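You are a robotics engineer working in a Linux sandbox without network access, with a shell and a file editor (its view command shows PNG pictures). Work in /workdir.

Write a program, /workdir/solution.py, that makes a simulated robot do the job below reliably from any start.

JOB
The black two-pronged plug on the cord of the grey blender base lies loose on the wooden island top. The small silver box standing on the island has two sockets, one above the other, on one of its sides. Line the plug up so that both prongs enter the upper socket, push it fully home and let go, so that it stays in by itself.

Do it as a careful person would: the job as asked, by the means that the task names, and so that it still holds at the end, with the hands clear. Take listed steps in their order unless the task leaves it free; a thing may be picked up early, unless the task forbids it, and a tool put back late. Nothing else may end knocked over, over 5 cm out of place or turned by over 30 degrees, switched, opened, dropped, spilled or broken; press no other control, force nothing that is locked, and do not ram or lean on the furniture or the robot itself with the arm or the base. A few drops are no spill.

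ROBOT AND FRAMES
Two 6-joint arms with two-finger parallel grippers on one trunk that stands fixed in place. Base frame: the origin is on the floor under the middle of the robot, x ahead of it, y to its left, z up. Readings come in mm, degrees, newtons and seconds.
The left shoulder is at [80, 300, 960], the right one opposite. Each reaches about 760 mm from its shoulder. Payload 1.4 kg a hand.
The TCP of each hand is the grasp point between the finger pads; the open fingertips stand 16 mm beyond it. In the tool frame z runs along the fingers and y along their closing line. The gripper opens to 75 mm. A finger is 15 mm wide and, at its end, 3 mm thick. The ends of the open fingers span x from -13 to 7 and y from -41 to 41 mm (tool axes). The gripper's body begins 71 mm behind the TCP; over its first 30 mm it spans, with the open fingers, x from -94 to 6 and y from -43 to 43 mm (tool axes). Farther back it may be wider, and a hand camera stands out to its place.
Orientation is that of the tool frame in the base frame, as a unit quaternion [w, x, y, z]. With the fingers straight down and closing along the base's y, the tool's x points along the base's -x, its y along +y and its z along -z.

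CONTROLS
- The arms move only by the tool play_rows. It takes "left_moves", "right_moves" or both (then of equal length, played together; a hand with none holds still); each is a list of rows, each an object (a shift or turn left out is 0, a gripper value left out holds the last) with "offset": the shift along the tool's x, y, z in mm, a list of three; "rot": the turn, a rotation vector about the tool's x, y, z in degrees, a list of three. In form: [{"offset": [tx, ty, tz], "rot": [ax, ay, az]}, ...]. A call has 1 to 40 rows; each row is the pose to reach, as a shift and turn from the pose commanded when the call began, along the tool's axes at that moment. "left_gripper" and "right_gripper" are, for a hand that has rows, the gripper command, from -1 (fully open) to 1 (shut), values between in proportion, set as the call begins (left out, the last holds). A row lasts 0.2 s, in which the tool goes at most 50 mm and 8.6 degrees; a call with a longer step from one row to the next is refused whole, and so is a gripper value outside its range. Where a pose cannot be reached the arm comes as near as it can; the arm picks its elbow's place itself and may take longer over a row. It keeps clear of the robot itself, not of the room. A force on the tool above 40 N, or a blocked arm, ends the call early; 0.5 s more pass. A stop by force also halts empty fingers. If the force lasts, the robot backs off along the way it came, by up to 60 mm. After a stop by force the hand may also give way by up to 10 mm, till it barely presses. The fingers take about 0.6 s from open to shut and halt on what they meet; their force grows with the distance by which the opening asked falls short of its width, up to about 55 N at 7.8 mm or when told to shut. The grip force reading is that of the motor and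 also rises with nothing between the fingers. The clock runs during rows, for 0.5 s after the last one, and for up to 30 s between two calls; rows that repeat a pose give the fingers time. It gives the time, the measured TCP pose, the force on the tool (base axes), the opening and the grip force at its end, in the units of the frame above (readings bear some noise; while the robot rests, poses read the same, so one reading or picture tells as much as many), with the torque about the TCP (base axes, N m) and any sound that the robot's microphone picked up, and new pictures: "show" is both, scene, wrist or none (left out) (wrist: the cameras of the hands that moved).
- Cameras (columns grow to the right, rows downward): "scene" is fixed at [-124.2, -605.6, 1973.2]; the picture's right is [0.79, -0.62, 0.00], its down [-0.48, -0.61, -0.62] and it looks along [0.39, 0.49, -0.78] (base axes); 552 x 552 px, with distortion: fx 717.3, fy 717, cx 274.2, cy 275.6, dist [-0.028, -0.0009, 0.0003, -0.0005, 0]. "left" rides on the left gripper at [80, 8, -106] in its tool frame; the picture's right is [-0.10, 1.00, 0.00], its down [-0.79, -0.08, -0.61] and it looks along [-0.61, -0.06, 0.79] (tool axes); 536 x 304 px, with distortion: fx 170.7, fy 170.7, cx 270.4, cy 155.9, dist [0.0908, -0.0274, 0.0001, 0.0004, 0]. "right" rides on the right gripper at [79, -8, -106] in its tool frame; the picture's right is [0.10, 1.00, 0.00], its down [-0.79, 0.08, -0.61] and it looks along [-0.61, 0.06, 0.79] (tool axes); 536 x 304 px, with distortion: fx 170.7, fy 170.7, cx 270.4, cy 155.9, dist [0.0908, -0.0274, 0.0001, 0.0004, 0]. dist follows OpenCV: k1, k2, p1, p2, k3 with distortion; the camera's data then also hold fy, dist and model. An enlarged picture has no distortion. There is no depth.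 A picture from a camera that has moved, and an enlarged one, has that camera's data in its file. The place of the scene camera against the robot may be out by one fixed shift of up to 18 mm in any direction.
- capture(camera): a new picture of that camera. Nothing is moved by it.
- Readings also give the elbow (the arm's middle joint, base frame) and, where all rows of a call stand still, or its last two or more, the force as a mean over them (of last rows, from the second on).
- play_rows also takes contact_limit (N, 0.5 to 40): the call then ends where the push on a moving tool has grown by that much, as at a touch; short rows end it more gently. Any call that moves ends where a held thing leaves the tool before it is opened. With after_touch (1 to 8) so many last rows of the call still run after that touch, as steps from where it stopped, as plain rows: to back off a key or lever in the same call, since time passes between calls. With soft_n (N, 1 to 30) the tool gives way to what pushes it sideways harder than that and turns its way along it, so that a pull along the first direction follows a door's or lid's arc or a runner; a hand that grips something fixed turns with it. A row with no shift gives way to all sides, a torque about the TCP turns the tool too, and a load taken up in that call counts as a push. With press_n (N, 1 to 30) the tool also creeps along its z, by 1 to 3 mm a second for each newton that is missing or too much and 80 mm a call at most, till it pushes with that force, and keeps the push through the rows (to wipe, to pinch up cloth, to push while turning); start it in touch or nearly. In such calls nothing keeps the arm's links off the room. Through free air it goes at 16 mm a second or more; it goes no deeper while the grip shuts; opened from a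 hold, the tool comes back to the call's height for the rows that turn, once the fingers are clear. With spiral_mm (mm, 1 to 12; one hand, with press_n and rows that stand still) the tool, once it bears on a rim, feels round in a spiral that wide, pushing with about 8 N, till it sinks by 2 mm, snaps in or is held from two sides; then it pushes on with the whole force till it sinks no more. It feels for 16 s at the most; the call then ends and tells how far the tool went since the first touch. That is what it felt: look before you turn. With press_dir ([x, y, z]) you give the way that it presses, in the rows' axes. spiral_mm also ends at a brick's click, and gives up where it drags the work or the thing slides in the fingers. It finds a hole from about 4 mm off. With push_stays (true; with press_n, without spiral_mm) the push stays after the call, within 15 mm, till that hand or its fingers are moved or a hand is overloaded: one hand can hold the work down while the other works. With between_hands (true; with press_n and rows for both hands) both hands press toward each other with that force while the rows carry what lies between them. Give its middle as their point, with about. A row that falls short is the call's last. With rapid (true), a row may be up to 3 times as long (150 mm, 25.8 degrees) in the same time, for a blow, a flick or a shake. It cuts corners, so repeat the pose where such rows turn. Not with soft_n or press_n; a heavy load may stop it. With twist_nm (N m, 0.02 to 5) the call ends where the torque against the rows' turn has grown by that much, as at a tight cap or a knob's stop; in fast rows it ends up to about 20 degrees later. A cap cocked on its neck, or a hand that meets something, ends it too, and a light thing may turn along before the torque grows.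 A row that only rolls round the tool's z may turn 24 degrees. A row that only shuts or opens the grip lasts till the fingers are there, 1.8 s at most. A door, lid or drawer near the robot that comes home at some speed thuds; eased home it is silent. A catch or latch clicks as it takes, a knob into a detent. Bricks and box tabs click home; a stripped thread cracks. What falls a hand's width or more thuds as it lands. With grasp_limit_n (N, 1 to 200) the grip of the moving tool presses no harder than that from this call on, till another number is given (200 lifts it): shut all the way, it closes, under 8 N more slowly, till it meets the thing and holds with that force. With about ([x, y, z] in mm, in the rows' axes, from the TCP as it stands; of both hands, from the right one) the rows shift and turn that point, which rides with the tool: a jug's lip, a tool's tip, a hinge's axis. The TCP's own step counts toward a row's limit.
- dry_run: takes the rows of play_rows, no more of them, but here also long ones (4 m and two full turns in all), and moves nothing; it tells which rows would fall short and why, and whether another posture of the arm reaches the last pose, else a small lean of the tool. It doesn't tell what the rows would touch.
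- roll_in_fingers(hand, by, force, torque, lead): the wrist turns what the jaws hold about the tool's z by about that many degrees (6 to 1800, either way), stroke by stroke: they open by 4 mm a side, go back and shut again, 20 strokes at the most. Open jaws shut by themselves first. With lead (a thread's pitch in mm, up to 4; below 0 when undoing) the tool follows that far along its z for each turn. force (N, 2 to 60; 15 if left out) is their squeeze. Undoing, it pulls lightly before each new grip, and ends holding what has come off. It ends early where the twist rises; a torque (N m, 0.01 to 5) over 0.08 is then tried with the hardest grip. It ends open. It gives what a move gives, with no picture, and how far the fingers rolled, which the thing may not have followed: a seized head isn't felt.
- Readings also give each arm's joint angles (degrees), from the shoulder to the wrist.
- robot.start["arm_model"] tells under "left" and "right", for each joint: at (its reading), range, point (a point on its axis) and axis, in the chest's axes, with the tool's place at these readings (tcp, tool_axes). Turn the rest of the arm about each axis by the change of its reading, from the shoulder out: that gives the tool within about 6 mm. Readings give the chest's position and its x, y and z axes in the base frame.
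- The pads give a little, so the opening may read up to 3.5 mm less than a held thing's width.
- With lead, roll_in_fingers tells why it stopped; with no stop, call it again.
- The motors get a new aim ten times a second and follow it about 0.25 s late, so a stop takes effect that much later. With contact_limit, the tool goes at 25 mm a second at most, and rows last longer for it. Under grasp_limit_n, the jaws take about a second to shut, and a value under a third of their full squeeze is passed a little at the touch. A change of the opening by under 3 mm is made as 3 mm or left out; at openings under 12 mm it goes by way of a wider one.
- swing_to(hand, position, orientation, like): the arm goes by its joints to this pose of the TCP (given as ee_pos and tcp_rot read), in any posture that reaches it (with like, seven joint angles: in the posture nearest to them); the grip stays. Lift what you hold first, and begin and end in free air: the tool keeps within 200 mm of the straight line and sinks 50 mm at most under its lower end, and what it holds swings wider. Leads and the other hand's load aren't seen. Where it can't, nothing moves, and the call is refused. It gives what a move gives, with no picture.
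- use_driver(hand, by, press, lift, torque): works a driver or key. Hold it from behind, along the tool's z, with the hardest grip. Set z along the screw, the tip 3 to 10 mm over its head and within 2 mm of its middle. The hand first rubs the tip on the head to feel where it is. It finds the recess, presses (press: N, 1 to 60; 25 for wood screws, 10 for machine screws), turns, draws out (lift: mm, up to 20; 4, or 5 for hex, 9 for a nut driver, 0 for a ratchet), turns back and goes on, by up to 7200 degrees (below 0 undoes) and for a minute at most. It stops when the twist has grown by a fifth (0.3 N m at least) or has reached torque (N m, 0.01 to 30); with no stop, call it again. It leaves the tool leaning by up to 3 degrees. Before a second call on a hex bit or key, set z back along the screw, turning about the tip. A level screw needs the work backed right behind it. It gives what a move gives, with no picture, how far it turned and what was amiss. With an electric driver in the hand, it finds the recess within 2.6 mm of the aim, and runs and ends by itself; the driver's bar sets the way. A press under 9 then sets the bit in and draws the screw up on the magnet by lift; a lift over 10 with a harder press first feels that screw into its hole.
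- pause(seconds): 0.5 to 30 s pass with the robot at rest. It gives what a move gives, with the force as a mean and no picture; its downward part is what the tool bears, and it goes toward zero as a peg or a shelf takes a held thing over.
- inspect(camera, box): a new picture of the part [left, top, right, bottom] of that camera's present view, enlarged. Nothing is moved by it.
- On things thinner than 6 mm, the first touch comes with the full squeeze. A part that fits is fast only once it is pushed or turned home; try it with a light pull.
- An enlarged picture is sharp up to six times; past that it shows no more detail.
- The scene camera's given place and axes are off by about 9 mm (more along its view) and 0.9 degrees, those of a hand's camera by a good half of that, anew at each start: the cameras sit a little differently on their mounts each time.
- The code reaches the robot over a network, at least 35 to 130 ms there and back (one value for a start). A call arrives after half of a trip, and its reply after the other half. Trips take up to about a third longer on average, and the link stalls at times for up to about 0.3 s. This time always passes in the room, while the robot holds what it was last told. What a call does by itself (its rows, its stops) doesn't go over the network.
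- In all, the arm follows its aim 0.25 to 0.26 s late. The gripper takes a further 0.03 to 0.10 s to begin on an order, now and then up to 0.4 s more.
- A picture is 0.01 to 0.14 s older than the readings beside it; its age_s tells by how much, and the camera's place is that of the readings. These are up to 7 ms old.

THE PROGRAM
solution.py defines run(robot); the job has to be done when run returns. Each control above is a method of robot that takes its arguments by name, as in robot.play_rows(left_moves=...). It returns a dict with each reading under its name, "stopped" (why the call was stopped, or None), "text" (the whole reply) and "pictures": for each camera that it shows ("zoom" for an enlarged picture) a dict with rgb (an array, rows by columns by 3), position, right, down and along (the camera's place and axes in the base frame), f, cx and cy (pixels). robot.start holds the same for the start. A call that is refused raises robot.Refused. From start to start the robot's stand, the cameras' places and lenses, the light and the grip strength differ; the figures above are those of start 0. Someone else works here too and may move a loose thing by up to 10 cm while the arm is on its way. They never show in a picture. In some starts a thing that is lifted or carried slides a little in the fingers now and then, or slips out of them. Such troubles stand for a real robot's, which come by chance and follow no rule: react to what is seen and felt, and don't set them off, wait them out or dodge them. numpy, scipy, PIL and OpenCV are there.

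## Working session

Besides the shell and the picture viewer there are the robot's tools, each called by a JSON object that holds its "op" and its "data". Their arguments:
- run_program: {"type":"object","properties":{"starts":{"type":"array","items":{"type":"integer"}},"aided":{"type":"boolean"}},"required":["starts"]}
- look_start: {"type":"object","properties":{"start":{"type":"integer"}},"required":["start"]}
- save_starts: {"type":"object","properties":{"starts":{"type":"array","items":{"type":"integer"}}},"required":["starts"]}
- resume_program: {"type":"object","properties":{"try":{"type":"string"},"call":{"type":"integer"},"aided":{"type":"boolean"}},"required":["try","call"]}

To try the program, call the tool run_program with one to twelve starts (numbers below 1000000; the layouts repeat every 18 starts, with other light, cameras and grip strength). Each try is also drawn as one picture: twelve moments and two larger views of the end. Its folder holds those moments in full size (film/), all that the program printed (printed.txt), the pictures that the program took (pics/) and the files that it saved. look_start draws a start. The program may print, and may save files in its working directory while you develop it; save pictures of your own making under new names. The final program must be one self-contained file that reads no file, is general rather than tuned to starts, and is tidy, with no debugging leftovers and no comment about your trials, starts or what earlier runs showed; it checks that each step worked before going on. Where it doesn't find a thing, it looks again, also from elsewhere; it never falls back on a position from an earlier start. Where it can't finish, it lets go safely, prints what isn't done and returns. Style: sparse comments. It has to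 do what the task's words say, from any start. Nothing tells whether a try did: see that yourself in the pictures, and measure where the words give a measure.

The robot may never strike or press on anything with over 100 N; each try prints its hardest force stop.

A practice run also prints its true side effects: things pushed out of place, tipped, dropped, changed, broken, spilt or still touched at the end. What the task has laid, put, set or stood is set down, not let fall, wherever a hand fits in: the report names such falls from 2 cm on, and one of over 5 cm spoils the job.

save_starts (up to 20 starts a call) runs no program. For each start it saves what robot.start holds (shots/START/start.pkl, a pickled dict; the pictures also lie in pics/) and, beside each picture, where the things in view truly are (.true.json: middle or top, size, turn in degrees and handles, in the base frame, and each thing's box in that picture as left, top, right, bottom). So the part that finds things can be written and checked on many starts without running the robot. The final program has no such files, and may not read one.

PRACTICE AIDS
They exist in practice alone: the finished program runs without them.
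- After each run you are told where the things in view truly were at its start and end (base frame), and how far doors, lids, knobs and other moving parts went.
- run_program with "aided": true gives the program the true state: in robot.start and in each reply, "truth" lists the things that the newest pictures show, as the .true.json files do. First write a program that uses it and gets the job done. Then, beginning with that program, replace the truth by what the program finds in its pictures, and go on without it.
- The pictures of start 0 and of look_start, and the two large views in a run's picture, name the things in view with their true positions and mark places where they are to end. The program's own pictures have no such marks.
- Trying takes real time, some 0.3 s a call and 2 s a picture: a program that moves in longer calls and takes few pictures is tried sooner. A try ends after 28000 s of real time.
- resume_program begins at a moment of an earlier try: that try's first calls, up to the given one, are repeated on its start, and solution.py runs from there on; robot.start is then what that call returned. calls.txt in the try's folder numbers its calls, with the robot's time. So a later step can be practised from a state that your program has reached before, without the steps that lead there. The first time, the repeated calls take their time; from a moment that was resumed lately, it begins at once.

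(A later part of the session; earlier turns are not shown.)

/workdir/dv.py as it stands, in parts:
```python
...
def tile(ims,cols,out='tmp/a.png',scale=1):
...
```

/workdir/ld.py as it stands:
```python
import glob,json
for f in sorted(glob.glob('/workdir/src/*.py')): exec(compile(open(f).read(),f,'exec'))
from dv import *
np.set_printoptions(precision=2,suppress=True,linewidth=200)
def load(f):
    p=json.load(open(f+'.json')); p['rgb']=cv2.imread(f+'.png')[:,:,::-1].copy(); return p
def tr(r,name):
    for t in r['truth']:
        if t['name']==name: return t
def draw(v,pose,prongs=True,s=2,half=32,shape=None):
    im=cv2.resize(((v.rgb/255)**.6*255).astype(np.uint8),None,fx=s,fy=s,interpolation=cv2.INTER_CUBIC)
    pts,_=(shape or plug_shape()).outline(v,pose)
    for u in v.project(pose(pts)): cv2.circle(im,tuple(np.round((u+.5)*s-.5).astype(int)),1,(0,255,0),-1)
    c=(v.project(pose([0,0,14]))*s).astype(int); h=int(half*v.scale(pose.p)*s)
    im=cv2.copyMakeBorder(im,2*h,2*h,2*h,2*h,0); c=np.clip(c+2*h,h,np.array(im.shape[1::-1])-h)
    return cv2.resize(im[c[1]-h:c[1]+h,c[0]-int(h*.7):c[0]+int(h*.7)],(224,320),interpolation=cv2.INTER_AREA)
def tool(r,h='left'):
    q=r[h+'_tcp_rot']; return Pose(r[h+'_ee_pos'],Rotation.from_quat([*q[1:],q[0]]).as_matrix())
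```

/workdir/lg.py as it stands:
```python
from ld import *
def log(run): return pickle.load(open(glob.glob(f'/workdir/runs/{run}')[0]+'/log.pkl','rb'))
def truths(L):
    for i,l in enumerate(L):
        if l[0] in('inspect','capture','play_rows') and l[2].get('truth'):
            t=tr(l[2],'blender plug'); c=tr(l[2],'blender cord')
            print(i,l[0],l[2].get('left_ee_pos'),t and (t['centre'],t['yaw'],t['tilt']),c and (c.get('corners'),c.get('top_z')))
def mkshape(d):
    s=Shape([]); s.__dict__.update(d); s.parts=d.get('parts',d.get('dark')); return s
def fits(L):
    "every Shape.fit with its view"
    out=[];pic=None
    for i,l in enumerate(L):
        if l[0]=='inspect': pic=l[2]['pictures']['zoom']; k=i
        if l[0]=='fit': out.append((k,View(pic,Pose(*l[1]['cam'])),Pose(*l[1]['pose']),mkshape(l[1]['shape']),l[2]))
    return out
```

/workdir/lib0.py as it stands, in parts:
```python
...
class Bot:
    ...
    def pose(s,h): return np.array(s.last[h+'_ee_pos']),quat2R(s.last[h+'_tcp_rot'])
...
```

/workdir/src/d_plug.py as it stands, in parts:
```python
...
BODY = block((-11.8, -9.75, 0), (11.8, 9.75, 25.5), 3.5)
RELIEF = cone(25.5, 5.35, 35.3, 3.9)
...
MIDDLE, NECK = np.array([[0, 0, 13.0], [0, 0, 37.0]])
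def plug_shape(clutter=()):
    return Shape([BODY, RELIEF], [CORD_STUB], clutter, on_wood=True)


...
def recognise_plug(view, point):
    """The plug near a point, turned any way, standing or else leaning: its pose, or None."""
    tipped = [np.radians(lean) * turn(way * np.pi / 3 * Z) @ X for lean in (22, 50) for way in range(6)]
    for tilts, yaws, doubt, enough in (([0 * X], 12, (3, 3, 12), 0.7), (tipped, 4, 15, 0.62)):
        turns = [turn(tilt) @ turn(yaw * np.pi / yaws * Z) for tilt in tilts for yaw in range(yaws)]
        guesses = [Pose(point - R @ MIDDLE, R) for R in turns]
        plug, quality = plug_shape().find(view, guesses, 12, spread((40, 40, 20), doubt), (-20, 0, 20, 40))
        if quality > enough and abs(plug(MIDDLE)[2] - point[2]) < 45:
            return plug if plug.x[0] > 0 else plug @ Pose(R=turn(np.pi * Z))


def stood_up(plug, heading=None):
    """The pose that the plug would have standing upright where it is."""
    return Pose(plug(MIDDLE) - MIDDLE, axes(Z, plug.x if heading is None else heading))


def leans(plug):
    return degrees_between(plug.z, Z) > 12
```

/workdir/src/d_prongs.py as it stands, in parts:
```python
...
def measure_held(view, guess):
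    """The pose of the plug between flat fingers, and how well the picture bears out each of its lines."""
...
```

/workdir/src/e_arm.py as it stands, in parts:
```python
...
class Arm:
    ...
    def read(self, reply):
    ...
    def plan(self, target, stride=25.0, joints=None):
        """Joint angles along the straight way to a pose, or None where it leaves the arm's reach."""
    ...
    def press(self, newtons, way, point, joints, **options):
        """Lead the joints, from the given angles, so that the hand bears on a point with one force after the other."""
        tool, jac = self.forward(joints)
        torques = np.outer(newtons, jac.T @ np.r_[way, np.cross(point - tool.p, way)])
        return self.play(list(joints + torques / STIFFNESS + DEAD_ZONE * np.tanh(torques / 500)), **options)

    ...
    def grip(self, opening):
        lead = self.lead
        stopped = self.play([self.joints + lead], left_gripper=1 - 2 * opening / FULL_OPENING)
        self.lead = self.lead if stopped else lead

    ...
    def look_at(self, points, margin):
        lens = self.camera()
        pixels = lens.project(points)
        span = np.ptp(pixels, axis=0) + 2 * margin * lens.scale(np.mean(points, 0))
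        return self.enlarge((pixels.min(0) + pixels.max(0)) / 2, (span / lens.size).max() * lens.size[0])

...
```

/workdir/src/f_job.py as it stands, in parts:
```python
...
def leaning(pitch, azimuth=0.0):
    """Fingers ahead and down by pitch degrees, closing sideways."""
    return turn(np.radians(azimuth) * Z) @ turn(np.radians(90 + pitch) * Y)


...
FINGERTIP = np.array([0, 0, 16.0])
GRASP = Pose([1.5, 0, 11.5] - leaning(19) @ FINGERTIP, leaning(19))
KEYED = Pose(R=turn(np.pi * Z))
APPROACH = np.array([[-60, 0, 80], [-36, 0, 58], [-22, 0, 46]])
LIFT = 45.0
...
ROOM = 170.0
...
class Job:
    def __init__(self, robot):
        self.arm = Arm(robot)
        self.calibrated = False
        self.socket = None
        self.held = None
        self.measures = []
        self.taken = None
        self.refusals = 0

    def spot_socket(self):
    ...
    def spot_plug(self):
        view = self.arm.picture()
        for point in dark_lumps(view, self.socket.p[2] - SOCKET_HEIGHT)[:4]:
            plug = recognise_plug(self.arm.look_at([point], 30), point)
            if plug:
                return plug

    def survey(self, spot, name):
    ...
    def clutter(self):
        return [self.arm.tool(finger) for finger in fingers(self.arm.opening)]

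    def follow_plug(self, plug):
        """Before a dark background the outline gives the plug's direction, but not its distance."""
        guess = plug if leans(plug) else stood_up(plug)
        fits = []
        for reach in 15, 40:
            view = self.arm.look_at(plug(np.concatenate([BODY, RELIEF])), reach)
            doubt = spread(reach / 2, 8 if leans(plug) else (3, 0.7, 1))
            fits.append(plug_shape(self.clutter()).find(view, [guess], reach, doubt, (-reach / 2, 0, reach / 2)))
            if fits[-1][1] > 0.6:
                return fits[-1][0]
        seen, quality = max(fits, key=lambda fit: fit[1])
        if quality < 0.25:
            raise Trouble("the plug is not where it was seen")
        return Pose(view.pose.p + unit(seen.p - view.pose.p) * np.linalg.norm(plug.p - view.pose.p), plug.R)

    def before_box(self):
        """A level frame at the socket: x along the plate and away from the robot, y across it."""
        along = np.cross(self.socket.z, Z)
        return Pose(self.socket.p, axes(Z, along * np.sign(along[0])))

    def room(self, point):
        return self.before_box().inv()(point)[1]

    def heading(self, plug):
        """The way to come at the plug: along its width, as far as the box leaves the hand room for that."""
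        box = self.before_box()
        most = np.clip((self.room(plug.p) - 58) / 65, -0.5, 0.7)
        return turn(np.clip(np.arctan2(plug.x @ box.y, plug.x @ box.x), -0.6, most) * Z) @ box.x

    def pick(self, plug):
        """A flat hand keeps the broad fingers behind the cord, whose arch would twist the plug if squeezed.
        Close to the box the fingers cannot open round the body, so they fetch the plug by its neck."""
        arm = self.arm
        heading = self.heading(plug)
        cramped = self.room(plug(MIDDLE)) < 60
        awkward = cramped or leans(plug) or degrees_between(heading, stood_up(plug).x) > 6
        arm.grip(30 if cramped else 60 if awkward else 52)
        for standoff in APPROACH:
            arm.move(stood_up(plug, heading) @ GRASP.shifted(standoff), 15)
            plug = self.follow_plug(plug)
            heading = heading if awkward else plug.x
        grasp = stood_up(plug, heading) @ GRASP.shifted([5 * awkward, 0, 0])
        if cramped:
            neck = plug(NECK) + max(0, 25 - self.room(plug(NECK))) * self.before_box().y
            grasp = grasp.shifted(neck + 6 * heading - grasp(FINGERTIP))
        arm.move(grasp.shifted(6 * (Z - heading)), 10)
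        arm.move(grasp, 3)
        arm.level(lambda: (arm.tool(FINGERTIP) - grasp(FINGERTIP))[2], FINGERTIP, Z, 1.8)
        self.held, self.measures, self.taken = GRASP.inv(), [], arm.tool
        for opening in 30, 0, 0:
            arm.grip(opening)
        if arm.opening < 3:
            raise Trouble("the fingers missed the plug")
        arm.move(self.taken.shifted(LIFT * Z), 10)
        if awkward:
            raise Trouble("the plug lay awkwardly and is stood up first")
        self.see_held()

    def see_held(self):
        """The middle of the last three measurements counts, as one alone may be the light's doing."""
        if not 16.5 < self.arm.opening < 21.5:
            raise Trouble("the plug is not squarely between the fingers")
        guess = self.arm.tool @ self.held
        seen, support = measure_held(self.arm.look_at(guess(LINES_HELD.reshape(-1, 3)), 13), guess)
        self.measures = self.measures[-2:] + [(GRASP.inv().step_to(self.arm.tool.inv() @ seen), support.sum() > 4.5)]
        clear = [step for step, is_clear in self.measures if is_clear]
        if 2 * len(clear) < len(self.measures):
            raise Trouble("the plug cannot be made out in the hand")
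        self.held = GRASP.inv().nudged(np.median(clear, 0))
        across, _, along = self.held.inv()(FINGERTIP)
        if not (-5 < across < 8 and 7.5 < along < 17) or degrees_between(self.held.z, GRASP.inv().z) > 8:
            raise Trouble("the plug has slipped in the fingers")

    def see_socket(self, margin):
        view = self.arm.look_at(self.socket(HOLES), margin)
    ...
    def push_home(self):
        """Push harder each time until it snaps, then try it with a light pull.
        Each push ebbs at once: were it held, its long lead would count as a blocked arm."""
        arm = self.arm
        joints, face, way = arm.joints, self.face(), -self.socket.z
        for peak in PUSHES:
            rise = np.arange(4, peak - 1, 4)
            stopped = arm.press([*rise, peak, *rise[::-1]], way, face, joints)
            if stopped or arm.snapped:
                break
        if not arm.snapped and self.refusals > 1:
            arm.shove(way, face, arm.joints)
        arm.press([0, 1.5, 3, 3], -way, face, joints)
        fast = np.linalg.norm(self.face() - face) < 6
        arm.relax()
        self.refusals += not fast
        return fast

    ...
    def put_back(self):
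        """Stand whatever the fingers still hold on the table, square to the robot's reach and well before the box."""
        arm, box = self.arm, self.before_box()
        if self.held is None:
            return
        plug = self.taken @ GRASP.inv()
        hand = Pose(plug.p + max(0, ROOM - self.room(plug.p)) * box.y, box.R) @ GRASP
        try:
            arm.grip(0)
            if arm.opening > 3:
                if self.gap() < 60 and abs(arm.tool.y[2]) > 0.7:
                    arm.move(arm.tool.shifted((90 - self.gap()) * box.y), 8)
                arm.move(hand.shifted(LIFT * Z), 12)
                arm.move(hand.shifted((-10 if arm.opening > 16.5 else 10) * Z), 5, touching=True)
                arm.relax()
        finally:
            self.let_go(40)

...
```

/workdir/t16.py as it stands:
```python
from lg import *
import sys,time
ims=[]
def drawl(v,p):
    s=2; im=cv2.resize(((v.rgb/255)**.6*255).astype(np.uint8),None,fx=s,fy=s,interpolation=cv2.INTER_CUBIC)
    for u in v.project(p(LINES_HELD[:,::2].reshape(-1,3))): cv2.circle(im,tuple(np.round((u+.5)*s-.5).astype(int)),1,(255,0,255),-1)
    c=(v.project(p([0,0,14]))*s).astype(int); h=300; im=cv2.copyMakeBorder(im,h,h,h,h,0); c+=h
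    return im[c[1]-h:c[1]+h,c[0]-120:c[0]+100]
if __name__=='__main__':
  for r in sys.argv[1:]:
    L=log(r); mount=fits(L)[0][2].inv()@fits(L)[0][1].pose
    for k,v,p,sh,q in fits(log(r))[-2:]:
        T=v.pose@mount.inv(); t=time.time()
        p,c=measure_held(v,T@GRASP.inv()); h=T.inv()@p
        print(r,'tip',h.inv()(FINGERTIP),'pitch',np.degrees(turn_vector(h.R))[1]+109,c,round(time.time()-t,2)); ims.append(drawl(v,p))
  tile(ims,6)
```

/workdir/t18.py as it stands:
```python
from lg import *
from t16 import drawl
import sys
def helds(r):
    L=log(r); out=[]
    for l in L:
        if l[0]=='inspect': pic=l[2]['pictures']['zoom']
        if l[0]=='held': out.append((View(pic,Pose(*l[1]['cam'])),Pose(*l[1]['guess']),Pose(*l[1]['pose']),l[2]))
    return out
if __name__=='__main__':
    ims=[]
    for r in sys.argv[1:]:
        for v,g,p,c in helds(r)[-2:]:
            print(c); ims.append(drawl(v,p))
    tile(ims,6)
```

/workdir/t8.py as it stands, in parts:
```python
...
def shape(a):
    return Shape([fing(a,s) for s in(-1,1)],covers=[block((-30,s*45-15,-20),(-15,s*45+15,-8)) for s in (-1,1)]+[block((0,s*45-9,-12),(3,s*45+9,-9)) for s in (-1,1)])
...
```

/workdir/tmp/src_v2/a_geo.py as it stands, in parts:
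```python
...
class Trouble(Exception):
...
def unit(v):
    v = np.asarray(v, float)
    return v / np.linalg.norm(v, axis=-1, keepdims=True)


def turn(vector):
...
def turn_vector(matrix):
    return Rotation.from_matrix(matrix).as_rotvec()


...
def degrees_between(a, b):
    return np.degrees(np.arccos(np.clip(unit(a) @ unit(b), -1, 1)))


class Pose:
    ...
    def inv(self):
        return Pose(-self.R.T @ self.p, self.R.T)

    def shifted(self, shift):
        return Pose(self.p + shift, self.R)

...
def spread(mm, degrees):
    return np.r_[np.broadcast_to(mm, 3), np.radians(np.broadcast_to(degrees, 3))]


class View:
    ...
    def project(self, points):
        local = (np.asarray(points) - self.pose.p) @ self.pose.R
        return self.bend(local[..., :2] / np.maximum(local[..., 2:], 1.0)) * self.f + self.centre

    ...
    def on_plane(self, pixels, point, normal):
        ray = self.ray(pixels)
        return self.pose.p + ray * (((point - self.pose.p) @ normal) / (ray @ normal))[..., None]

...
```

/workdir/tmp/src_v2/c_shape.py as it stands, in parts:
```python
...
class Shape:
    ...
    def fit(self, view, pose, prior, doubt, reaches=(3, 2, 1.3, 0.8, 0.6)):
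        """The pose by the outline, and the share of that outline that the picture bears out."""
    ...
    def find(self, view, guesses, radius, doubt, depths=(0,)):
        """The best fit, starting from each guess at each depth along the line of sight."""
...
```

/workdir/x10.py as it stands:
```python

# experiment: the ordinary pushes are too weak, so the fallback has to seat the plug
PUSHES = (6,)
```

```bash
cd /workdir && cat > t38.py <<'EOF'
from t18 import *
import itertools
from multiprocessing import Pool
D=pickle.load(open('tmp/held.pkl','rb'))
def vec(p): return [*p.inv()(FINGERTIP),np.degrees(turn_vector(p.R))[1]+109]
def one(d):
    p,c=measure_held(View(d['pic'],Pose(*d['cam'])),Pose(*d['guess'])); return (p.p,p.R),c
if len(sys.argv)>1: D=[d for d in D if any(d['run'].startswith(a) for a in sys.argv[1:])]
with Pool(2) as P: Rs=P.map(one,D)
for d,r in zip(D,Rs): d['new']=Pose(*r[0]); d['nc']=r[1]
ims=[];n=0
for k,G in itertools.groupby(D,lambda d:(d['run'],d['grasp'])):
    G=list(G)
    if len(G)<4: continue
    V=np.array([vec(d['new']) for d in G]); m=np.median(V[:9],0)
    for i,d in enumerate(G[:9]):
        e=V[i]-m; n+=1
        if abs(e[0])>2 or abs(e[2])>1.2 or abs(e[3])>3.5 or d['nc'].sum()<4.5:
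            print(k,i,len(G),e.round(1),d['nc'].round(1),d['nc'].sum().round(1)); im=drawl(View(d['pic'],Pose(*d['cam'])),d['new']); ims.append(cv2.resize(im,(int(im.shape[1]*420/im.shape[0]),420),interpolation=cv2.INTER_AREA))
print(n)
if ims: tile(ims[:18],9)
EOF
python3 t38.py
```

```text
('028_start7', 1) 0 10 [ 0.5  0.1 -0.6 -4.2] [0.4 0.7 0.8 0.6 0.7 0.8 0.9 0.5 0.5] 5.8
('029_start12', 1) 0 9 [ 1.3 -0.2 -1.1 -8.5] [0.5 0.6 0.6 0.7 0.7 0.9 0.9 0.5 0.5] 6.1
('034_start13', 1) 4 6 [-9.6  0.   1.2 -7.1] [0.9 0.8 0.7 0.9 0.5 0.9 0.8 0.5 0.5] 6.5
('034_start13', 1) 5 6 [-9.7  0.   1.2 -7.1] [0.9 0.8 0.7 0.9 0.5 0.9 0.8 0.5 0.5] 6.4
('036_start18', 3) 6 8 [-2.9 -0.  -2.2 -3.3] [0.5 0.7 0.9 0.6 0.9 0.8 0.5 0.5 0.3] 5.8
('036_start18', 3) 7 8 [-2.7 -0.  -2.1 -2.9] [0.5 0.8 0.9 0.6 0.9 0.8 0.6 0.5 0.5] 6.1
('036_start18', 4) 4 10 [-0.1  0.   0.   0. ] [0.4 0.6 0.7 0.6 0.7 0.8 0.2 0.2 0.2] 4.5
378
```

View /workdir/tmp/a.png

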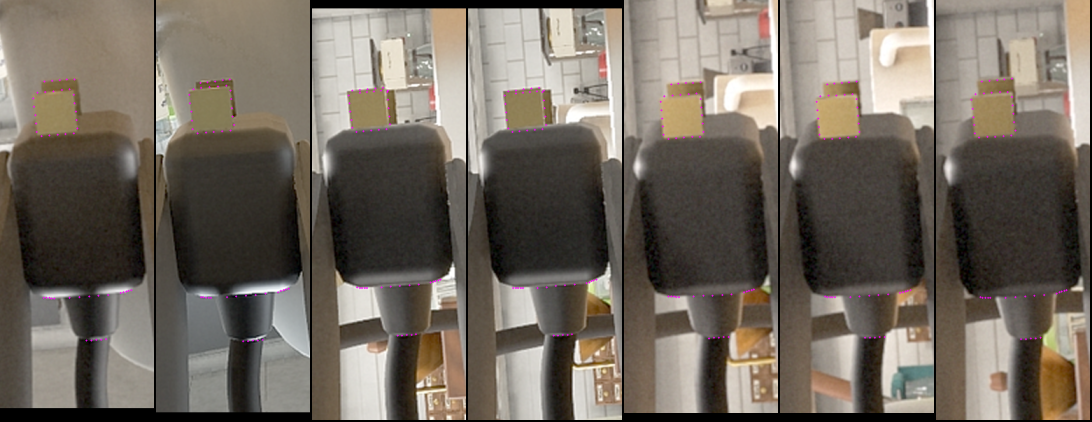

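```bash
cd /workdir && python3 - <<'EOF'
p='src/f_job.py'; s=open(p).read()
def rep(a,b):
    global s
    assert a in s,a
    s=s.replace(a,b)
rep("GRASP = Pose([1.5, 0, 11.5] - leaning(19) @ FINGERTIP, leaning(19))","PINCH = np.array([1.5, 0, 12.3])\nGRASP = Pose(PINCH - leaning(19) @ FINGERTIP, leaning(19))")
rep("APPROACH = np.array([[-60, 0, 80], [-36, 0, 58], [-22, 0, 46]])","APPROACH = ([-60, 0, 79], 40), ([-36, 0, 57], 2.5), ([-22, 0, 45], 0.5)")
a=s.index('    def follow_plug(self, plug):'); b=s.index('    def before_box(self):')
s=s[:a]+'''    def follow_plug(self, plug, slack):
        """Before a dark background the outline gives the plug's direction, but not its distance.
        From low down a highlight passes for its edge, so it may come out farther only by the slack."""
        guess = plug if leans(plug) else stood_up(plug)
        fits = []
        for reach in 15, 40:
            view = self.arm.look_at(plug(np.concatenate([BODY, RELIEF])), reach)
            doubt = spread(reach / 2, 8 if leans(plug) else (3, 0.7, 1))
            fits.append(plug_shape(self.clutter()).find(view, [guess], reach, doubt, (-reach / 2, 0, reach / 2)))
            if fits[-1][1] > 0.6:
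                break
        seen, quality = max(fits, key=lambda fit: fit[1])
        if quality < 0.25:
            raise Trouble("the plug is not where it was seen")
        ray, distance = seen.p - view.pose.p, np.linalg.norm(plug.p - view.pose.p)
        if quality > 0.6:
            return Pose(view.pose.p + unit(ray) * min(np.linalg.norm(ray), distance + slack), seen.R)
        return Pose(view.pose.p + unit(ray) * distance, plug.R)

'''+s[b:]
rep("        for standoff in APPROACH:","        for standoff, slack in APPROACH:")
rep("plug = self.follow_plug(plug)","plug = self.follow_plug(plug, slack)")
rep("GRASP.shifted([5 * awkward, 0, 0])","GRASP.shifted([5 if awkward else -self.overreach, 0, 0])")
rep('''        across, _, along = self.held.inv()(FINGERTIP)
        if not (-5 < across < 8 and 7.5 < along < 17) or degrees_between(self.held.z, GRASP.inv().z) > 8:
''','''        across, _, along = self.held.inv()(FINGERTIP)
        if len(self.measures) == 1:
            self.overreach += np.clip(0.7 * (across - PINCH[0]), -6, 6)
        if not (-5 < across < 9 and 7.5 < along < 17) or degrees_between(self.held.z, GRASP.inv().z) > 9:
''')
rep("        self.refusals = 0\n","        self.overreach = 0.0\n        self.refusals = 0\n")
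rep('''        """Push harder each time until it snaps, then try it with a light pull.''','''        """Push harder each time until it snaps, then try it with a pull, a firmer one if no snap was heard.''')
rep("        if not arm.snapped and self.refusals > 1:","        if not arm.snapped and self.refusals:")
rep("arm.press([0, 1.5, 3, 3], -way, face, joints)","arm.press(np.array([0, 0.5, 1, 1]) * (3 if arm.snapped else 8), -way, face, joints)")
open(p,'w').write(s)
p='src/d_plug.py'; s=open(p).read()
rep('''            return plug if plug.x[0] > 0 else''','''            if leans(plug):
                plug = plug.shifted(view.on_plane(view.project(plug(MIDDLE)), point, Z) - plug(MIDDLE))
            return plug if plug.x[0] > 0 else''')
open(p,'w').write(s)
EOF
sh mk.sh dev.py x10.py; sed -n 192,210p runs/036_start18/notes.txt | sed 's/\.0\b//g; s/, /,/g' | cut -c1-130; sed -n 4,4p runs/036_start18/notes.txt
```

```text
spot_plug [507,-14.3,906,-35.6,-47.6,49.9] 0.68
survey plug
grip 30 29.8 None [497,-6,916,-161,68]
move [420.9,-11.9,995.2] err [-1.7,-0.2,-1.5] [497,-6,916,-161,68] F [-0.6,1.1,0.5]
follow_plug [504.4,-17.6,895.8,-35.6,-47.6,49.9] 0.59 [497,-6,916,-161,68]
move [444.8,-14.7,966.8] err [0.8,0.5,2.3] [497,-6,916,-161,68] F [-2.8,2.9,-0.1]
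follow_plug [505,-14.5,899.2,-35.6,-47.6,49.9] 0.49 [497,-6,916,-161,68]
move [460.5,-15,960.1] err [1.9,-2.7,4.2] [497,-6,916,-161,68] F [-3.2,2.1,0.4]
follow_plug [505,-15.2,899.6,-35.6,-47.6,49.9] 0.49 [497,-6,916,-161,68]
move [457.5,-8.9,927.9] err [-1.7,1,-2.9] [497,-6,916,-161,68] F [-0.3,-0.6,2.2]
move [465.4,-8.4,923.9] err [0.2,1.6,-0.9] [497,-6,916,-161,68] F [-3.3,2.3,0.2]
grip 30 29.8 None [497,-6,916,-161,68]
grip 0 0 None [497,-6,916,-161,68]
grip 0 0 None [497,-6,916,-161,68]
grip 0 0 None [497,-6,916,-161,68]
move [389.4,-10,988.6] err [-0.8,-0.9,-2.8] [497,-6,916,-161,68] F [0.1,0.8,-3.2]
grip 75 75 None [497,-6,916,-161,68]
let_go [497,-6,916,-161,68]
put_back [497,-6,916,-161,68]
spot_socket [490.8, -71.6, 993.3, -3.1, -130.4, -121.4]
```

{"op": "run_program", "data": {"starts": [18,19,20], "aided": true}}

```text
start 18: the program ran to its end; ended at 95 s after 83 calls; force stops 1, the hardest at 40 N; side effects: none; picture: runs/037_start18/film.png
truly, at the start (base frame, mm): blender plug middle [500.0, 100.0, 918.0], turned -179.0 degrees; island outlet upper socket middle [490.0, -76.0, 998.0], turned -180.0 degrees; wind-up timer middle [529.0, 372.0, 942.0], turned 20.0 degrees; timer dial middle [539.0, 345.0, 944.0], turned to 0.0 degrees (shut 0.0, open 300.0); thing middle [490.0, -130.0, 965.0], turned -180.0 degrees; blender cord middle [557.0, 57.0, 949.0]; blender middle [680.0, 150.0, 975.0], turned -180.0 degrees; mashing bowl middle [750.0, 330.0, 936.0], turned 180.0 degrees
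truly, at the end (base frame, mm): blender plug middle [490.0, -55.0, 989.0], turned 180.0 degrees; island outlet upper socket middle [490.0, -76.0, 998.0], turned -180.0 degrees; timer dial middle [539.0, 345.0, 944.0], turned to 0.0 degrees (shut 0.0, open 300.0); wind-up timer middle [529.0, 372.0, 942.0], turned 20.0 degrees; thing middle [490.0, -130.0, 965.0], turned -180.0 degrees; blender cord middle [566.0, 12.0, 972.0]; blender speed dial middle [680.0, 243.0, 985.0], turned to 0.0 degrees (shut 0.0, open 120.0); blender middle [680.0, 150.0, 975.0], turned -180.0 degrees; mashing bowl middle [750.0, 330.0, 936.0], turned 180.0 degrees; kitchen scale middle [720.0, -50.0, 909.0], turned 0.0 degrees
truly, parts that move: timer dial turns from 0 (shut) to 300 (open) degrees: 0 at the start, 0 to 0 on the way, 0 at the end; blender drive turns from 0 (shut) to 180 (open) degrees: -0 at the start, -0 to -0 on the way, -0 at the end; blender speed dial turns from 0 (shut) to 120 (open) degrees: 0 at the start, 0 to 0 on the way, 0 at the end; kitchen scale tare button slides from 0 (shut) to 2 (open) mm: -0 at the start, -0 to -0 on the way, -0 at the end

start 19: the program ran to its end; ended at 99 s after 84 calls; force stops 1, the hardest at 40 N; side effects: none; picture: runs/037_start19/film.png
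truly, at the start (base frame, mm): blender plug middle [600.0, 100.0, 918.0], turned -179.0 degrees; island outlet upper socket middle [590.0, -76.0, 998.0], turned -180.0 degrees; wind-up timer middle [629.0, 372.0, 942.0], turned 20.0 degrees; timer dial middle [639.0, 345.0, 944.0], turned to 0.0 degrees (shut 0.0, open 300.0); thing middle [590.0, -130.0, 965.0], turned -180.0 degrees; blender cord middle [657.0, 57.0, 949.0]; blender speed dial middle [780.0, 243.0, 985.0], turned to 0.0 degrees (shut 0.0, open 120.0); blender middle [780.0, 150.0, 975.0], turned -180.0 degrees; blender drive middle [780.0, 150.0, 1046.0], turned to -0.0 degrees (shut 0.0, open 180.0)
truly, at the end (base frame, mm): blender plug middle [590.0, -55.0, 989.0], turned 180.0 degrees; island outlet upper socket middle [590.0, -76.0, 998.0], turned -180.0 degrees; thing middle [590.0, -130.0, 965.0], turned -180.0 degrees; timer dial middle [639.0, 345.0, 944.0], turned to 0.0 degrees (shut 0.0, open 300.0); wind-up timer middle [629.0, 372.0, 942.0], turned 20.0 degrees; blender cord middle [666.0, 12.0, 972.0]; blender drive middle [780.0, 150.0, 1046.0], turned to 0.0 degrees (shut 0.0, open 180.0); blender middle [780.0, 150.0, 975.0], turned 180.0 degrees; blender speed dial middle [780.0, 243.0, 985.0], turned to 0.0 degrees (shut 0.0, open 120.0)
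truly, parts that move: timer dial turns from 0 (shut) to 300 (open) degrees: 0 at the start, 0 to 0 on the way, 0 at the end; blender speed dial turns from 0 (shut) to 120 (open) degrees: 0 at the start, 0 to 0 on the way, 0 at the end; blender drive turns from 0 (shut) to 180 (open) degrees: -0 at the start, -0 to -0 on the way, 0 at the end; kitchen scale tare button slides from 0 (shut) to 2 (open) mm: -0 at the start, -0 to -0 on the way, -0 at the end

start 20: the program ran to its end; ended at 101 s after 91 calls; force stops 1, the hardest at 40 N; side effects: none; picture: runs/037_start20/film.png
truly, at the start (base frame, mm): blender plug middle [550.0, 100.0, 918.0], turned -179.0 degrees; island outlet upper socket middle [540.0, -76.0, 998.0], turned -180.0 degrees; wind-up timer middle [579.0, 372.0, 942.0], turned 20.0 degrees; timer dial middle [589.0, 345.0, 944.0], turned to 0.0 degrees (shut 0.0, open 300.0); thing middle [540.0, -130.0, 965.0], turned -180.0 degrees; blender cord middle [607.0, 57.0, 949.0]; blender speed dial middle [730.0, 243.0, 985.0], turned to 0.0 degrees (shut 0.0, open 120.0); blender middle [730.0, 150.0, 975.0], turned -180.0 degrees; blender drive middle [730.0, 150.0, 1046.0], turned to -0.0 degrees (shut 0.0, open 180.0); boiled potato middle [798.0, 334.0, 926.0]; mashing bowl middle [800.0, 330.0, 936.0], turned 180.0 degrees
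truly, at the end (base frame, mm): blender plug middle [540.0, -55.0, 989.0], turned 180.0 degrees; island outlet upper socket middle [540.0, -76.0, 998.0], turned -180.0 degrees; thing middle [540.0, -130.0, 965.0], turned -180.0 degrees; timer dial middle [589.0, 345.0, 944.0], turned to 0.0 degrees (shut 0.0, open 300.0); wind-up timer middle [579.0, 372.0, 942.0], turned 20.0 degrees; blender cord middle [616.0, 13.0, 972.0]; blender drive middle [730.0, 150.0, 1046.0], turned to -0.0 degrees (shut 0.0, open 180.0); blender speed dial middle [730.0, 243.0, 985.0], turned to 0.0 degrees (shut 0.0, open 120.0); blender middle [730.0, 150.0, 975.0], turned -180.0 degrees
truly, parts that move: timer dial turns from 0 (shut) to 300 (open) degrees: 0 at the start, 0 to 0 on the way, 0 at the end; blender speed dial turns from 0 (shut) to 120 (open) degrees: 0 at the start, 0 to 0 on the way, 0 at the end; blender drive turns from 0 (shut) to 180 (open) degrees: -0 at the start, -0 to -0 on the way, -0 at the end; kitchen scale tare button slides from 0 (shut) to 2 (open) mm: -0 at the start, -0 to -0 on the way, -0 at the end
```

```bash
cd /workdir && cat > t39.py <<'EOF'
from lg import *
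import sys,time
src=open('src/d_plug.py').read()
exec(src.replace('(22, 50)','(22, 50, 80)'))
ims=[]
for r in '034_start10','034_start14','035_start10','036_start18','036_start20':
    L=log(r); seen=[]
    for i,l in enumerate(L):
        if l[0]=='inspect': pic=l[2]['pictures']['zoom']; tt=l[2].get('truth') and tr(l[2],'blender plug')
        if l[0]=='fit': last=l[1]
        if l[0]=='note' and l[1]=='spot_socket' and l[2]: table=l[2][2]-89
        if l[0]=='note' and l[1]=='spot_plug' and l[2] and tt and tt['tilt']>30 and tt['centre'] not in seen and len(seen)<3:
            seen.append(tt['centre']); v=View(pic,Pose(*last['cam'])); old=Pose(*last['pose'])
            point=v.on_plane(v.project(old(MIDDLE)),np.array([0,0,table+13]),Z)
            t=time.time(); p=recognise_plug(v,point)
            q=p and plug_shape().fit(v,p,p,spread(20,5))[1]
            print(r,tt['centre'],tt['yaw'],tt['tilt'],'old z',old.z,'new',p and (p(MIDDLE).round(),p.z.round(2),p.x.round(2),round(q,2)),round(time.time()-t,1))
            ims.append(draw(v,plug_shape().fit(v,p,p,spread(20,5))[0] if p else old,half=45))
tile(ims,6)
EOF
python3 t39.py | sed 's/array//g'
```

```text
034_start10 [602.0, -19.0, 915.0] -157.0 74 old z [-0.87 -0.09  0.48] new (([599., -10., 887.]), ([-0.37,  0.87,  0.32]), ([ 0.91,  0.41, -0.07]), 0.84) 4.1
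034_start10 [609.0, -10.0, 915.0] -154.0 78 old z [-0.82 -0.16  0.55] new (([607.,   1., 887.]), ([-0.42,  0.88,  0.23]), ([0.91, 0.42, 0.03]), 0.86) 4.2
034_start10 [590.0, 103.0, 913.0] 129.0 90 old z [-0.27  0.94  0.22] new (([ 882., -214.,  887.]), ([ 0.81,  0.56, -0.15]), ([ 0.28, -0.16,  0.95]), 0.6) 4.0
034_start14 [557.0, -21.0, 914.0] -159.0 77 old z [-0.85 -0.05  0.52] new (([554., -30., 912.]), ([-0.3 ,  0.92,  0.23]), ([0.95, 0.31, 0.01]), 0.93) 4.3
034_start14 [559.0, -19.0, 911.0] 179.0 86 old z [-0.85  0.06  0.52] new (([547., -16., 912.]), ([0.07, 0.99, 0.09]), ([ 1.  , -0.07,  0.02]), 0.97) 4.1
034_start14 [545.0, 82.0, 913.0] 124.0 79 old z [0.84 0.51 0.2 ] new (([543.,  76., 912.]), ([0.83, 0.52, 0.2 ]), ([ 0.53, -0.85, -0.03]), 0.82) 4.4
035_start10 [596.0, 3.0, 919.0] -159.0 53 old z [-0.23  0.74  0.63] new (([599.,   9., 887.]), ([-0.23,  0.74,  0.63]), ([ 0.93,  0.35, -0.08]), 0.73) 4.1
036_start18 [497.0, -6.0, 916.0] -161.0 68 old z [-0.83  0.14  0.54] new (([491.,  -8., 917.]), ([-0.31,  0.89,  0.33]), ([ 0.94,  0.34, -0.06]), 0.84) 4.1
036_start20 [562.0, -14.0, 914.0] -145.0 76 old z [-0.8   0.18  0.56] new (([576.,  -9., 925.]), ([-0.8 ,  0.18,  0.57]), ([0.37, 0.9 , 0.24]), 0.7) 4.1
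036_start20 [563.0, -4.0, 915.0] -149.0 78 old z [-0.82  0.23  0.53] new (([576.,  -2., 925.]), ([-0.53,  0.83,  0.2 ]), ([0.85, 0.52, 0.1 ]), 0.73) 4.1
```

View /workdir/tmp/a.png

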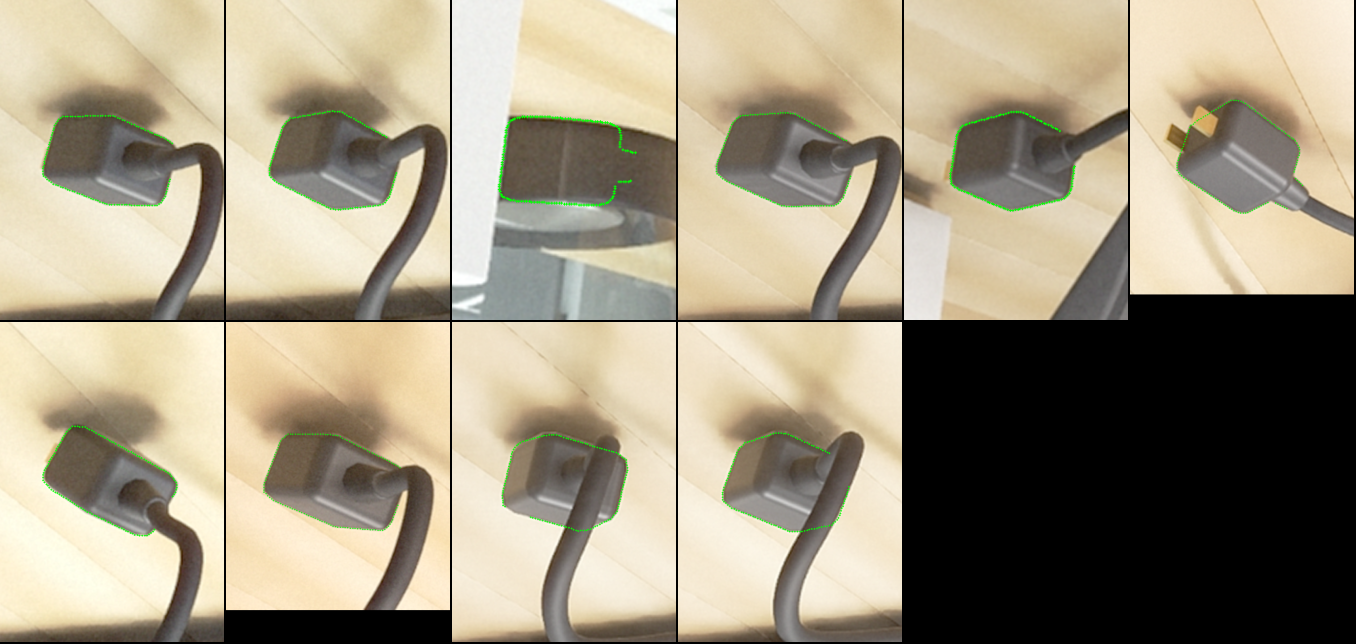

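```bash
cd /workdir && python3 - <<'EOF'
p='src/d_plug.py'; s=open(p).read()
def rep(a,b):
    global s
    assert a in s,a
    s=s.replace(a,b)
a=s.index('    tipped = ['); b=s.index('        guesses = [Pose(point')
s=s[:a]+'''    for tilts, doubt, enough in (([0], (3, 3, 12), 0.7), ([-80, -50, -20, 20, 50, 80], (15, 10, 12), 0.65)):
        turns = [turn(yaw * np.pi / 12 * Z) @ turn(np.radians(tilt) * X) for tilt in tilts for yaw in range(12)]
'''+s[b:]
rep('standing or else leaning','standing or else tipped toward a broad side')
open(p,'w').write(s)
p='src/f_job.py'; s=open(p).read()
rep('''            if plug:
                return plug
''','''            if plug and self.arm.plan(stood_up(plug, self.heading(plug)) @ GRASP):
                return plug
''')
rep('''        self.held, self.measures, self.taken = GRASP.inv(), [], arm.tool
''','''        self.held, self.measures, self.taken = GRASP.inv(), [], arm.tool
        self.tilt = 0.0 if cramped else np.arctan2(plug.z @ np.cross(heading, Z), plug.z[2])
''')
rep("        self.taken = None\n","        self.taken = None\n        self.tilt = 0.0\n")
rep('''        hand = Pose(plug.p + max(0, ROOM - self.room(plug.p)) * box.y, box.R) @ GRASP
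''','''        place = Pose(plug.p + max(0, ROOM - self.room(plug.p)) * box.y, box.R)
        hand = place @ Pose(PINCH, turn(-np.clip(self.tilt, -0.7, 0.7) * X)) @ GRASP.shifted(-PINCH)
''')
rep("        cramped = self.room(plug(MIDDLE)) < 60\n","        cramped = self.room(plug(MIDDLE)) < 60 and plug.z[2] > 0.7\n")
rep("        arm.grip(30 if cramped else 60 if awkward else 52)\n","        arm.grip(30 if cramped else 52)\n")
open(p,'w').write(s)
EOF
cat > x11.py <<'EOF'

# experiment: the first time, let go of the plug before it is pushed home
_ph=Job.push_home; _n=[0]
def _ph2(self):
    _n[0]+=1
    return True if _n[0]==1 else _ph(self)
Job.push_home=_ph2
EOF
sed -i 's/^exec(src.replace.*$//' t39.py; python3 t39.py | sed 's/array//g' | cut -c1-48,80-220; sh mk.sh dev.py x11.py
```

```text
034_start10 [602.0, -19.0, 915.0] -157.0 74 old 9., -10., 887.]), ([-0.37,  0.87,  0.32]), ([ 0.91,  0.41, -0.07]), 0.84) 3.3
034_start10 [609.0, -10.0, 915.0] -154.0 78 old 7.,   1., 887.]), ([-0.42,  0.88,  0.23]), ([0.9 , 0.43, 0.03]), 0.86) 3.2
034_start10 [590.0, 103.0, 913.0] 129.0 90 old z.9
034_start14 [557.0, -21.0, 914.0] -159.0 77 old 4., -30., 912.]), ([-0.3 ,  0.93,  0.23]), ([0.95, 0.31, 0.01]), 0.93) 3.2
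034_start14 [559.0, -19.0, 911.0] 179.0 86 old z., -16., 912.]), ([0.07, 0.99, 0.09]), ([ 1.  , -0.08,  0.02]), 0.97) 3.1
034_start14 [545.0, 82.0, 913.0] 124.0 79 old z 76., 912.]), ([0.83, 0.52, 0.2 ]), ([ 0.53, -0.85, -0.03]), 0.82) 3.2
035_start10 [596.0, 3.0, 919.0] -159.0 53 old z ,   9., 887.]), ([-0.33,  0.69,  0.64]), ([ 0.9 ,  0.43, -0.01]), 0.74) 3.2
036_start18 [497.0, -6.0, 916.0] -161.0 68 old z.,  -8., 917.]), ([-0.31,  0.89,  0.33]), ([ 0.94,  0.34, -0.06]), 0.84) 3.3
036_start20 [562.0, -14.0, 914.0] -145.0 76 old 6., -10., 925.]), ([-0.57,  0.8 ,  0.19]), ([0.82, 0.58, 0.01]), 0.79) 3.2
036_start20 [563.0, -4.0, 915.0] -149.0 78 old z.,  -2., 925.]), ([-0.53,  0.82,  0.2 ]), ([0.84, 0.53, 0.1 ]), 0.73) 3.3
```

{"op": "run_program", "data": {"starts": [21,22,23,24], "aided": true}}

```text
start 21: the program ran to its end; ended at 366 s after 282 calls; force stops 0; side effects: none; picture: runs/038_start21/film.png
truly, at the start (base frame, mm): blender plug middle [500.0, 100.0, 918.0], turned -179.0 degrees; island outlet upper socket middle [490.0, -76.0, 998.0], turned -180.0 degrees; wind-up timer middle [529.0, 372.0, 942.0], turned 20.0 degrees; timer dial middle [539.0, 345.0, 944.0], turned to 0.0 degrees (shut 0.0, open 300.0); thing middle [490.0, -130.0, 965.0], turned -180.0 degrees; blender cord middle [557.0, 57.0, 949.0]; blender speed dial middle [680.0, 243.0, 985.0], turned to 0.0 degrees (shut 0.0, open 120.0); blender middle [680.0, 150.0, 975.0], turned -180.0 degrees; blender drive middle [680.0, 150.0, 1046.0], turned to -0.0 degrees (shut 0.0, open 180.0); boiled potato middle [748.0, 334.0, 926.0]; mashing bowl middle [750.0, 330.0, 936.0], turned 180.0 degrees
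truly, at the end (base frame, mm): blender plug middle [495.0, 105.0, 912.0], turned 120.0 degrees; island outlet upper socket middle [490.0, -76.0, 998.0], turned -180.0 degrees; timer dial middle [539.0, 345.0, 944.0], turned to 0.0 degrees (shut 0.0, open 300.0); blender cord middle [570.0, 86.0, 928.0]; wind-up timer middle [529.0, 372.0, 942.0], turned 20.0 degrees; thing middle [490.0, -130.0, 965.0], turned -180.0 degrees; blender drive middle [680.0, 150.0, 1046.0], turned to 0.0 degrees (shut 0.0, open 180.0); blender speed dial middle [680.0, 243.0, 985.0], turned to 0.0 degrees (shut 0.0, open 120.0); blender middle [680.0, 150.0, 975.0], turned 180.0 degrees; mashing bowl middle [750.0, 330.0, 936.0], turned 180.0 degrees; boiled potato middle [748.0, 334.0, 926.0]; kitchen scale middle [720.0, -50.0, 909.0], turned 0.0 degrees
truly, parts that move: timer dial turns from 0 (shut) to 300 (open) degrees: 0 at the start, 0 to 0 on the way, 0 at the end; blender speed dial turns from 0 (shut) to 120 (open) degrees: 0 at the start, 0 to 0 on the way, 0 at the end; blender drive turns from 0 (shut) to 180 (open) degrees: -0 at the start, -0 to -0 on the way, 0 at the end; kitchen scale tare button slides from 0 (shut) to 2 (open) mm: -0 at the start, -0 to -0 on the way, -0 at the end
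Starting over: the fingers missed the plug
Starting over: the plug lay awkwardly and is stood up first
Starting over: the plug lay awkwardly and is stood up first
Starting over: the plug lay awkwardly and is stood up first
Starting over: the plug lay awkwardly and is stood up first
Starting over: the plug lay awkwardly and is stood up first
Starting over: the plug lay awkwardly and is stood up first
Not done: the plug is not in the upper socket; no attempt held

start 22: the program ran to its end; ended at 410 s after 290 calls; force stops 0; side effects: none; picture: runs/038_start22/film.png
truly, at the start (base frame, mm): blender plug middle [600.0, 100.0, 918.0], turned -179.0 degrees; island outlet upper socket middle [590.0, -76.0, 998.0], turned -180.0 degrees; wind-up timer middle [629.0, 372.0, 942.0], turned 20.0 degrees; timer dial middle [639.0, 345.0, 944.0], turned to 0.0 degrees (shut 0.0, open 300.0); thing middle [590.0, -130.0, 965.0], turned -180.0 degrees; blender cord middle [657.0, 57.0, 949.0]; blender speed dial middle [780.0, 243.0, 985.0], turned to 0.0 degrees (shut 0.0, open 120.0); blender middle [780.0, 150.0, 975.0], turned -180.0 degrees; blender drive middle [780.0, 150.0, 1046.0], turned to -0.0 degrees (shut 0.0, open 180.0)
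truly, at the end (base frame, mm): blender plug middle [612.0, 136.0, 910.0], turned 139.0 degrees; island outlet upper socket middle [590.0, -76.0, 998.0], turned -180.0 degrees; thing middle [590.0, -130.0, 965.0], turned -180.0 degrees; timer dial middle [639.0, 345.0, 944.0], turned to 0.0 degrees (shut 0.0, open 300.0); wind-up timer middle [629.0, 372.0, 942.0], turned 20.0 degrees; blender cord middle [676.0, 105.0, 916.0]; blender drive middle [780.0, 150.0, 1046.0], turned to -0.0 degrees (shut 0.0, open 180.0); blender middle [780.0, 150.0, 975.0], turned -180.0 degrees; blender speed dial middle [780.0, 243.0, 985.0], turned to 0.0 degrees (shut 0.0, open 120.0)
truly, parts that move: timer dial turns from 0 (shut) to 300 (open) degrees: 0 at the start, 0 to 0 on the way, 0 at the end; blender speed dial turns from 0 (shut) to 120 (open) degrees: 0 at the start, 0 to 0 on the way, 0 at the end; blender drive turns from 0 (shut) to 180 (open) degrees: -0 at the start, -0 to -0 on the way, -0 at the end; kitchen scale tare button slides from 0 (shut) to 2 (open) mm: -0 at the start, -0 to -0 on the way, -0 at the end; lid drawer slides from 0 (shut) to 330 (open) mm: 0 at the start, 0 to 0 on the way, 0 at the end
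Starting over: the fingers missed the plug
Starting over: the plug lay awkwardly and is stood up first
Starting over: the plug lay awkwardly and is stood up first
Starting over: the plug lay awkwardly and is stood up first
Starting over: the plug is not where it was seen
Starting over: the plug lay awkwardly and is stood up first
Starting over: the plug lay awkwardly and is stood up first
Not done: the plug is not in the upper socket; no attempt held

start 23: the program ran to its end; ended at 349 s after 276 calls; force stops 1, the hardest at 40 N; side effects: none; picture: runs/038_start23/film.png
truly, at the start (base frame, mm): blender plug middle [550.0, 100.0, 918.0], turned -179.0 degrees; island outlet upper socket middle [540.0, -76.0, 998.0], turned -180.0 degrees; wind-up timer middle [579.0, 372.0, 942.0], turned 20.0 degrees; timer dial middle [589.0, 345.0, 944.0], turned to 0.0 degrees (shut 0.0, open 300.0); thing middle [540.0, -130.0, 965.0], turned -180.0 degrees; blender cord middle [607.0, 57.0, 949.0]; blender speed dial middle [730.0, 243.0, 985.0], turned to 0.0 degrees (shut 0.0, open 120.0); blender middle [730.0, 150.0, 975.0], turned -180.0 degrees; blender drive middle [730.0, 150.0, 1046.0], turned to -0.0 degrees (shut 0.0, open 180.0); mashing bowl middle [800.0, 330.0, 936.0], turned 180.0 degrees; kitchen scale middle [770.0, -50.0, 909.0], turned 0.0 degrees
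truly, at the end (base frame, mm): blender plug middle [558.0, 123.0, 910.0], turned 151.0 degrees; island outlet upper socket middle [540.0, -76.0, 998.0], turned -180.0 degrees; thing middle [540.0, -130.0, 965.0], turned -180.0 degrees; timer dial middle [589.0, 345.0, 944.0], turned to 0.0 degrees (shut 0.0, open 300.0); blender cord middle [622.0, 101.0, 919.0]; wind-up timer middle [579.0, 372.0, 942.0], turned 20.0 degrees; blender drive middle [730.0, 150.0, 1046.0], turned to 0.0 degrees (shut 0.0, open 180.0); blender speed dial middle [730.0, 243.0, 985.0], turned to 0.0 degrees (shut 0.0, open 120.0); blender middle [730.0, 150.0, 975.0], turned -180.0 degrees; kitchen scale middle [770.0, -50.0, 909.0], turned 0.0 degrees
truly, parts that move: timer dial turns from 0 (shut) to 300 (open) degrees: 0 at the start, 0 to 0 on the way, 0 at the end; blender speed dial turns from 0 (shut) to 120 (open) degrees: 0 at the start, 0 to 0 on the way, 0 at the end; blender drive turns from 0 (shut) to 180 (open) degrees: -0 at the start, -0 to -0 on the way, 0 at the end; kitchen scale tare button slides from 0 (shut) to 2 (open) mm: -0 at the start, -0 to -0 on the way, -0 at the end
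Starting over: a move was stopped (stopped in row 6 (left hand): the force on the tool passed its limit at 40 N (the readings are from after the stop); the commanded pose is now the measured one)
Starting over: the fingers missed the plug
Starting over: the plug lay awkwardly and is stood up first
Starting over: the plug lay awkwardly and is stood up first
Starting over: the plug lay awkwardly and is stood up first
Starting over: the plug lay awkwardly and is stood up first
Starting over: the fingers missed the plug
Not done: the plug is not in the upper socket; no attempt held

start 24: the program ran to its end; ended at 267 s after 234 calls; force stops 0; side effects: none; picture: runs/038_start24/film.png
truly, at the start (base frame, mm): blender plug middle [500.0, 100.0, 918.0], turned -179.0 degrees; island outlet upper socket middle [490.0, -76.0, 998.0], turned -180.0 degrees; wind-up timer middle [529.0, 372.0, 942.0], turned 20.0 degrees; timer dial middle [539.0, 345.0, 944.0], turned to 0.0 degrees (shut 0.0, open 300.0); thing middle [490.0, -130.0, 965.0], turned -180.0 degrees; blender cord middle [557.0, 57.0, 949.0]; blender speed dial middle [680.0, 243.0, 985.0], turned to 0.0 degrees (shut 0.0, open 120.0); blender middle [680.0, 150.0, 975.0], turned -180.0 degrees; lid drawer middle [715.0, 239.0, 759.0], slid to 0.0 (shut 0.0, open 330.0); blender drive middle [680.0, 150.0, 1046.0], turned to -0.0 degrees (shut 0.0, open 180.0); boiled potato middle [748.0, 334.0, 926.0]; mashing bowl middle [750.0, 330.0, 936.0], turned 180.0 degrees
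truly, at the end (base frame, mm): blender plug middle [490.0, -55.0, 989.0], turned 180.0 degrees; island outlet upper socket middle [490.0, -76.0, 998.0], turned -180.0 degrees; timer dial middle [539.0, 345.0, 944.0], turned to 0.0 degrees (shut 0.0, open 300.0); wind-up timer middle [529.0, 372.0, 942.0], turned 20.0 degrees; blender cord middle [566.0, 13.0, 971.0]; thing middle [490.0, -130.0, 965.0], turned -180.0 degrees; blender drive middle [680.0, 150.0, 1046.0], turned to -0.0 degrees (shut 0.0, open 180.0); blender speed dial middle [680.0, 243.0, 985.0], turned to 0.0 degrees (shut 0.0, open 120.0); blender middle [680.0, 150.0, 975.0], turned -180.0 degrees; mashing bowl middle [750.0, 330.0, 936.0], turned 180.0 degrees; boiled potato middle [748.0, 334.0, 926.0]; kitchen scale middle [720.0, -50.0, 909.0], turned 0.0 degrees; lid drawer middle [715.0, 239.0, 759.0], slid to 0.0 (shut 0.0, open 330.0)
truly, parts that move: timer dial turns from 0 (shut) to 300 (open) degrees: 0 at the start, 0 to 0 on the way, 0 at the end; blender speed dial turns from 0 (shut) to 120 (open) degrees: 0 at the start, 0 to 0 on the way, 0 at the end; lid drawer slides from 0 (shut) to 330 (open) mm: 0 at the start, 0 to 0 on the way, 0 at the end; blender drive turns from 0 (shut) to 180 (open) degrees: -0 at the start, -0 to -0 on the way, -0 at the end; kitchen scale tare button slides from 0 (shut) to 2 (open) mm: -0 at the start, -0 to -0 on the way, -0 at the end
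Starting over: the plug lay awkwardly and is stood up first
Starting over: the plug lay awkwardly and is stood up first
Starting over: the plug lay awkwardly and is stood up first
Starting over: the plug lay awkwardly and is stood up first
```

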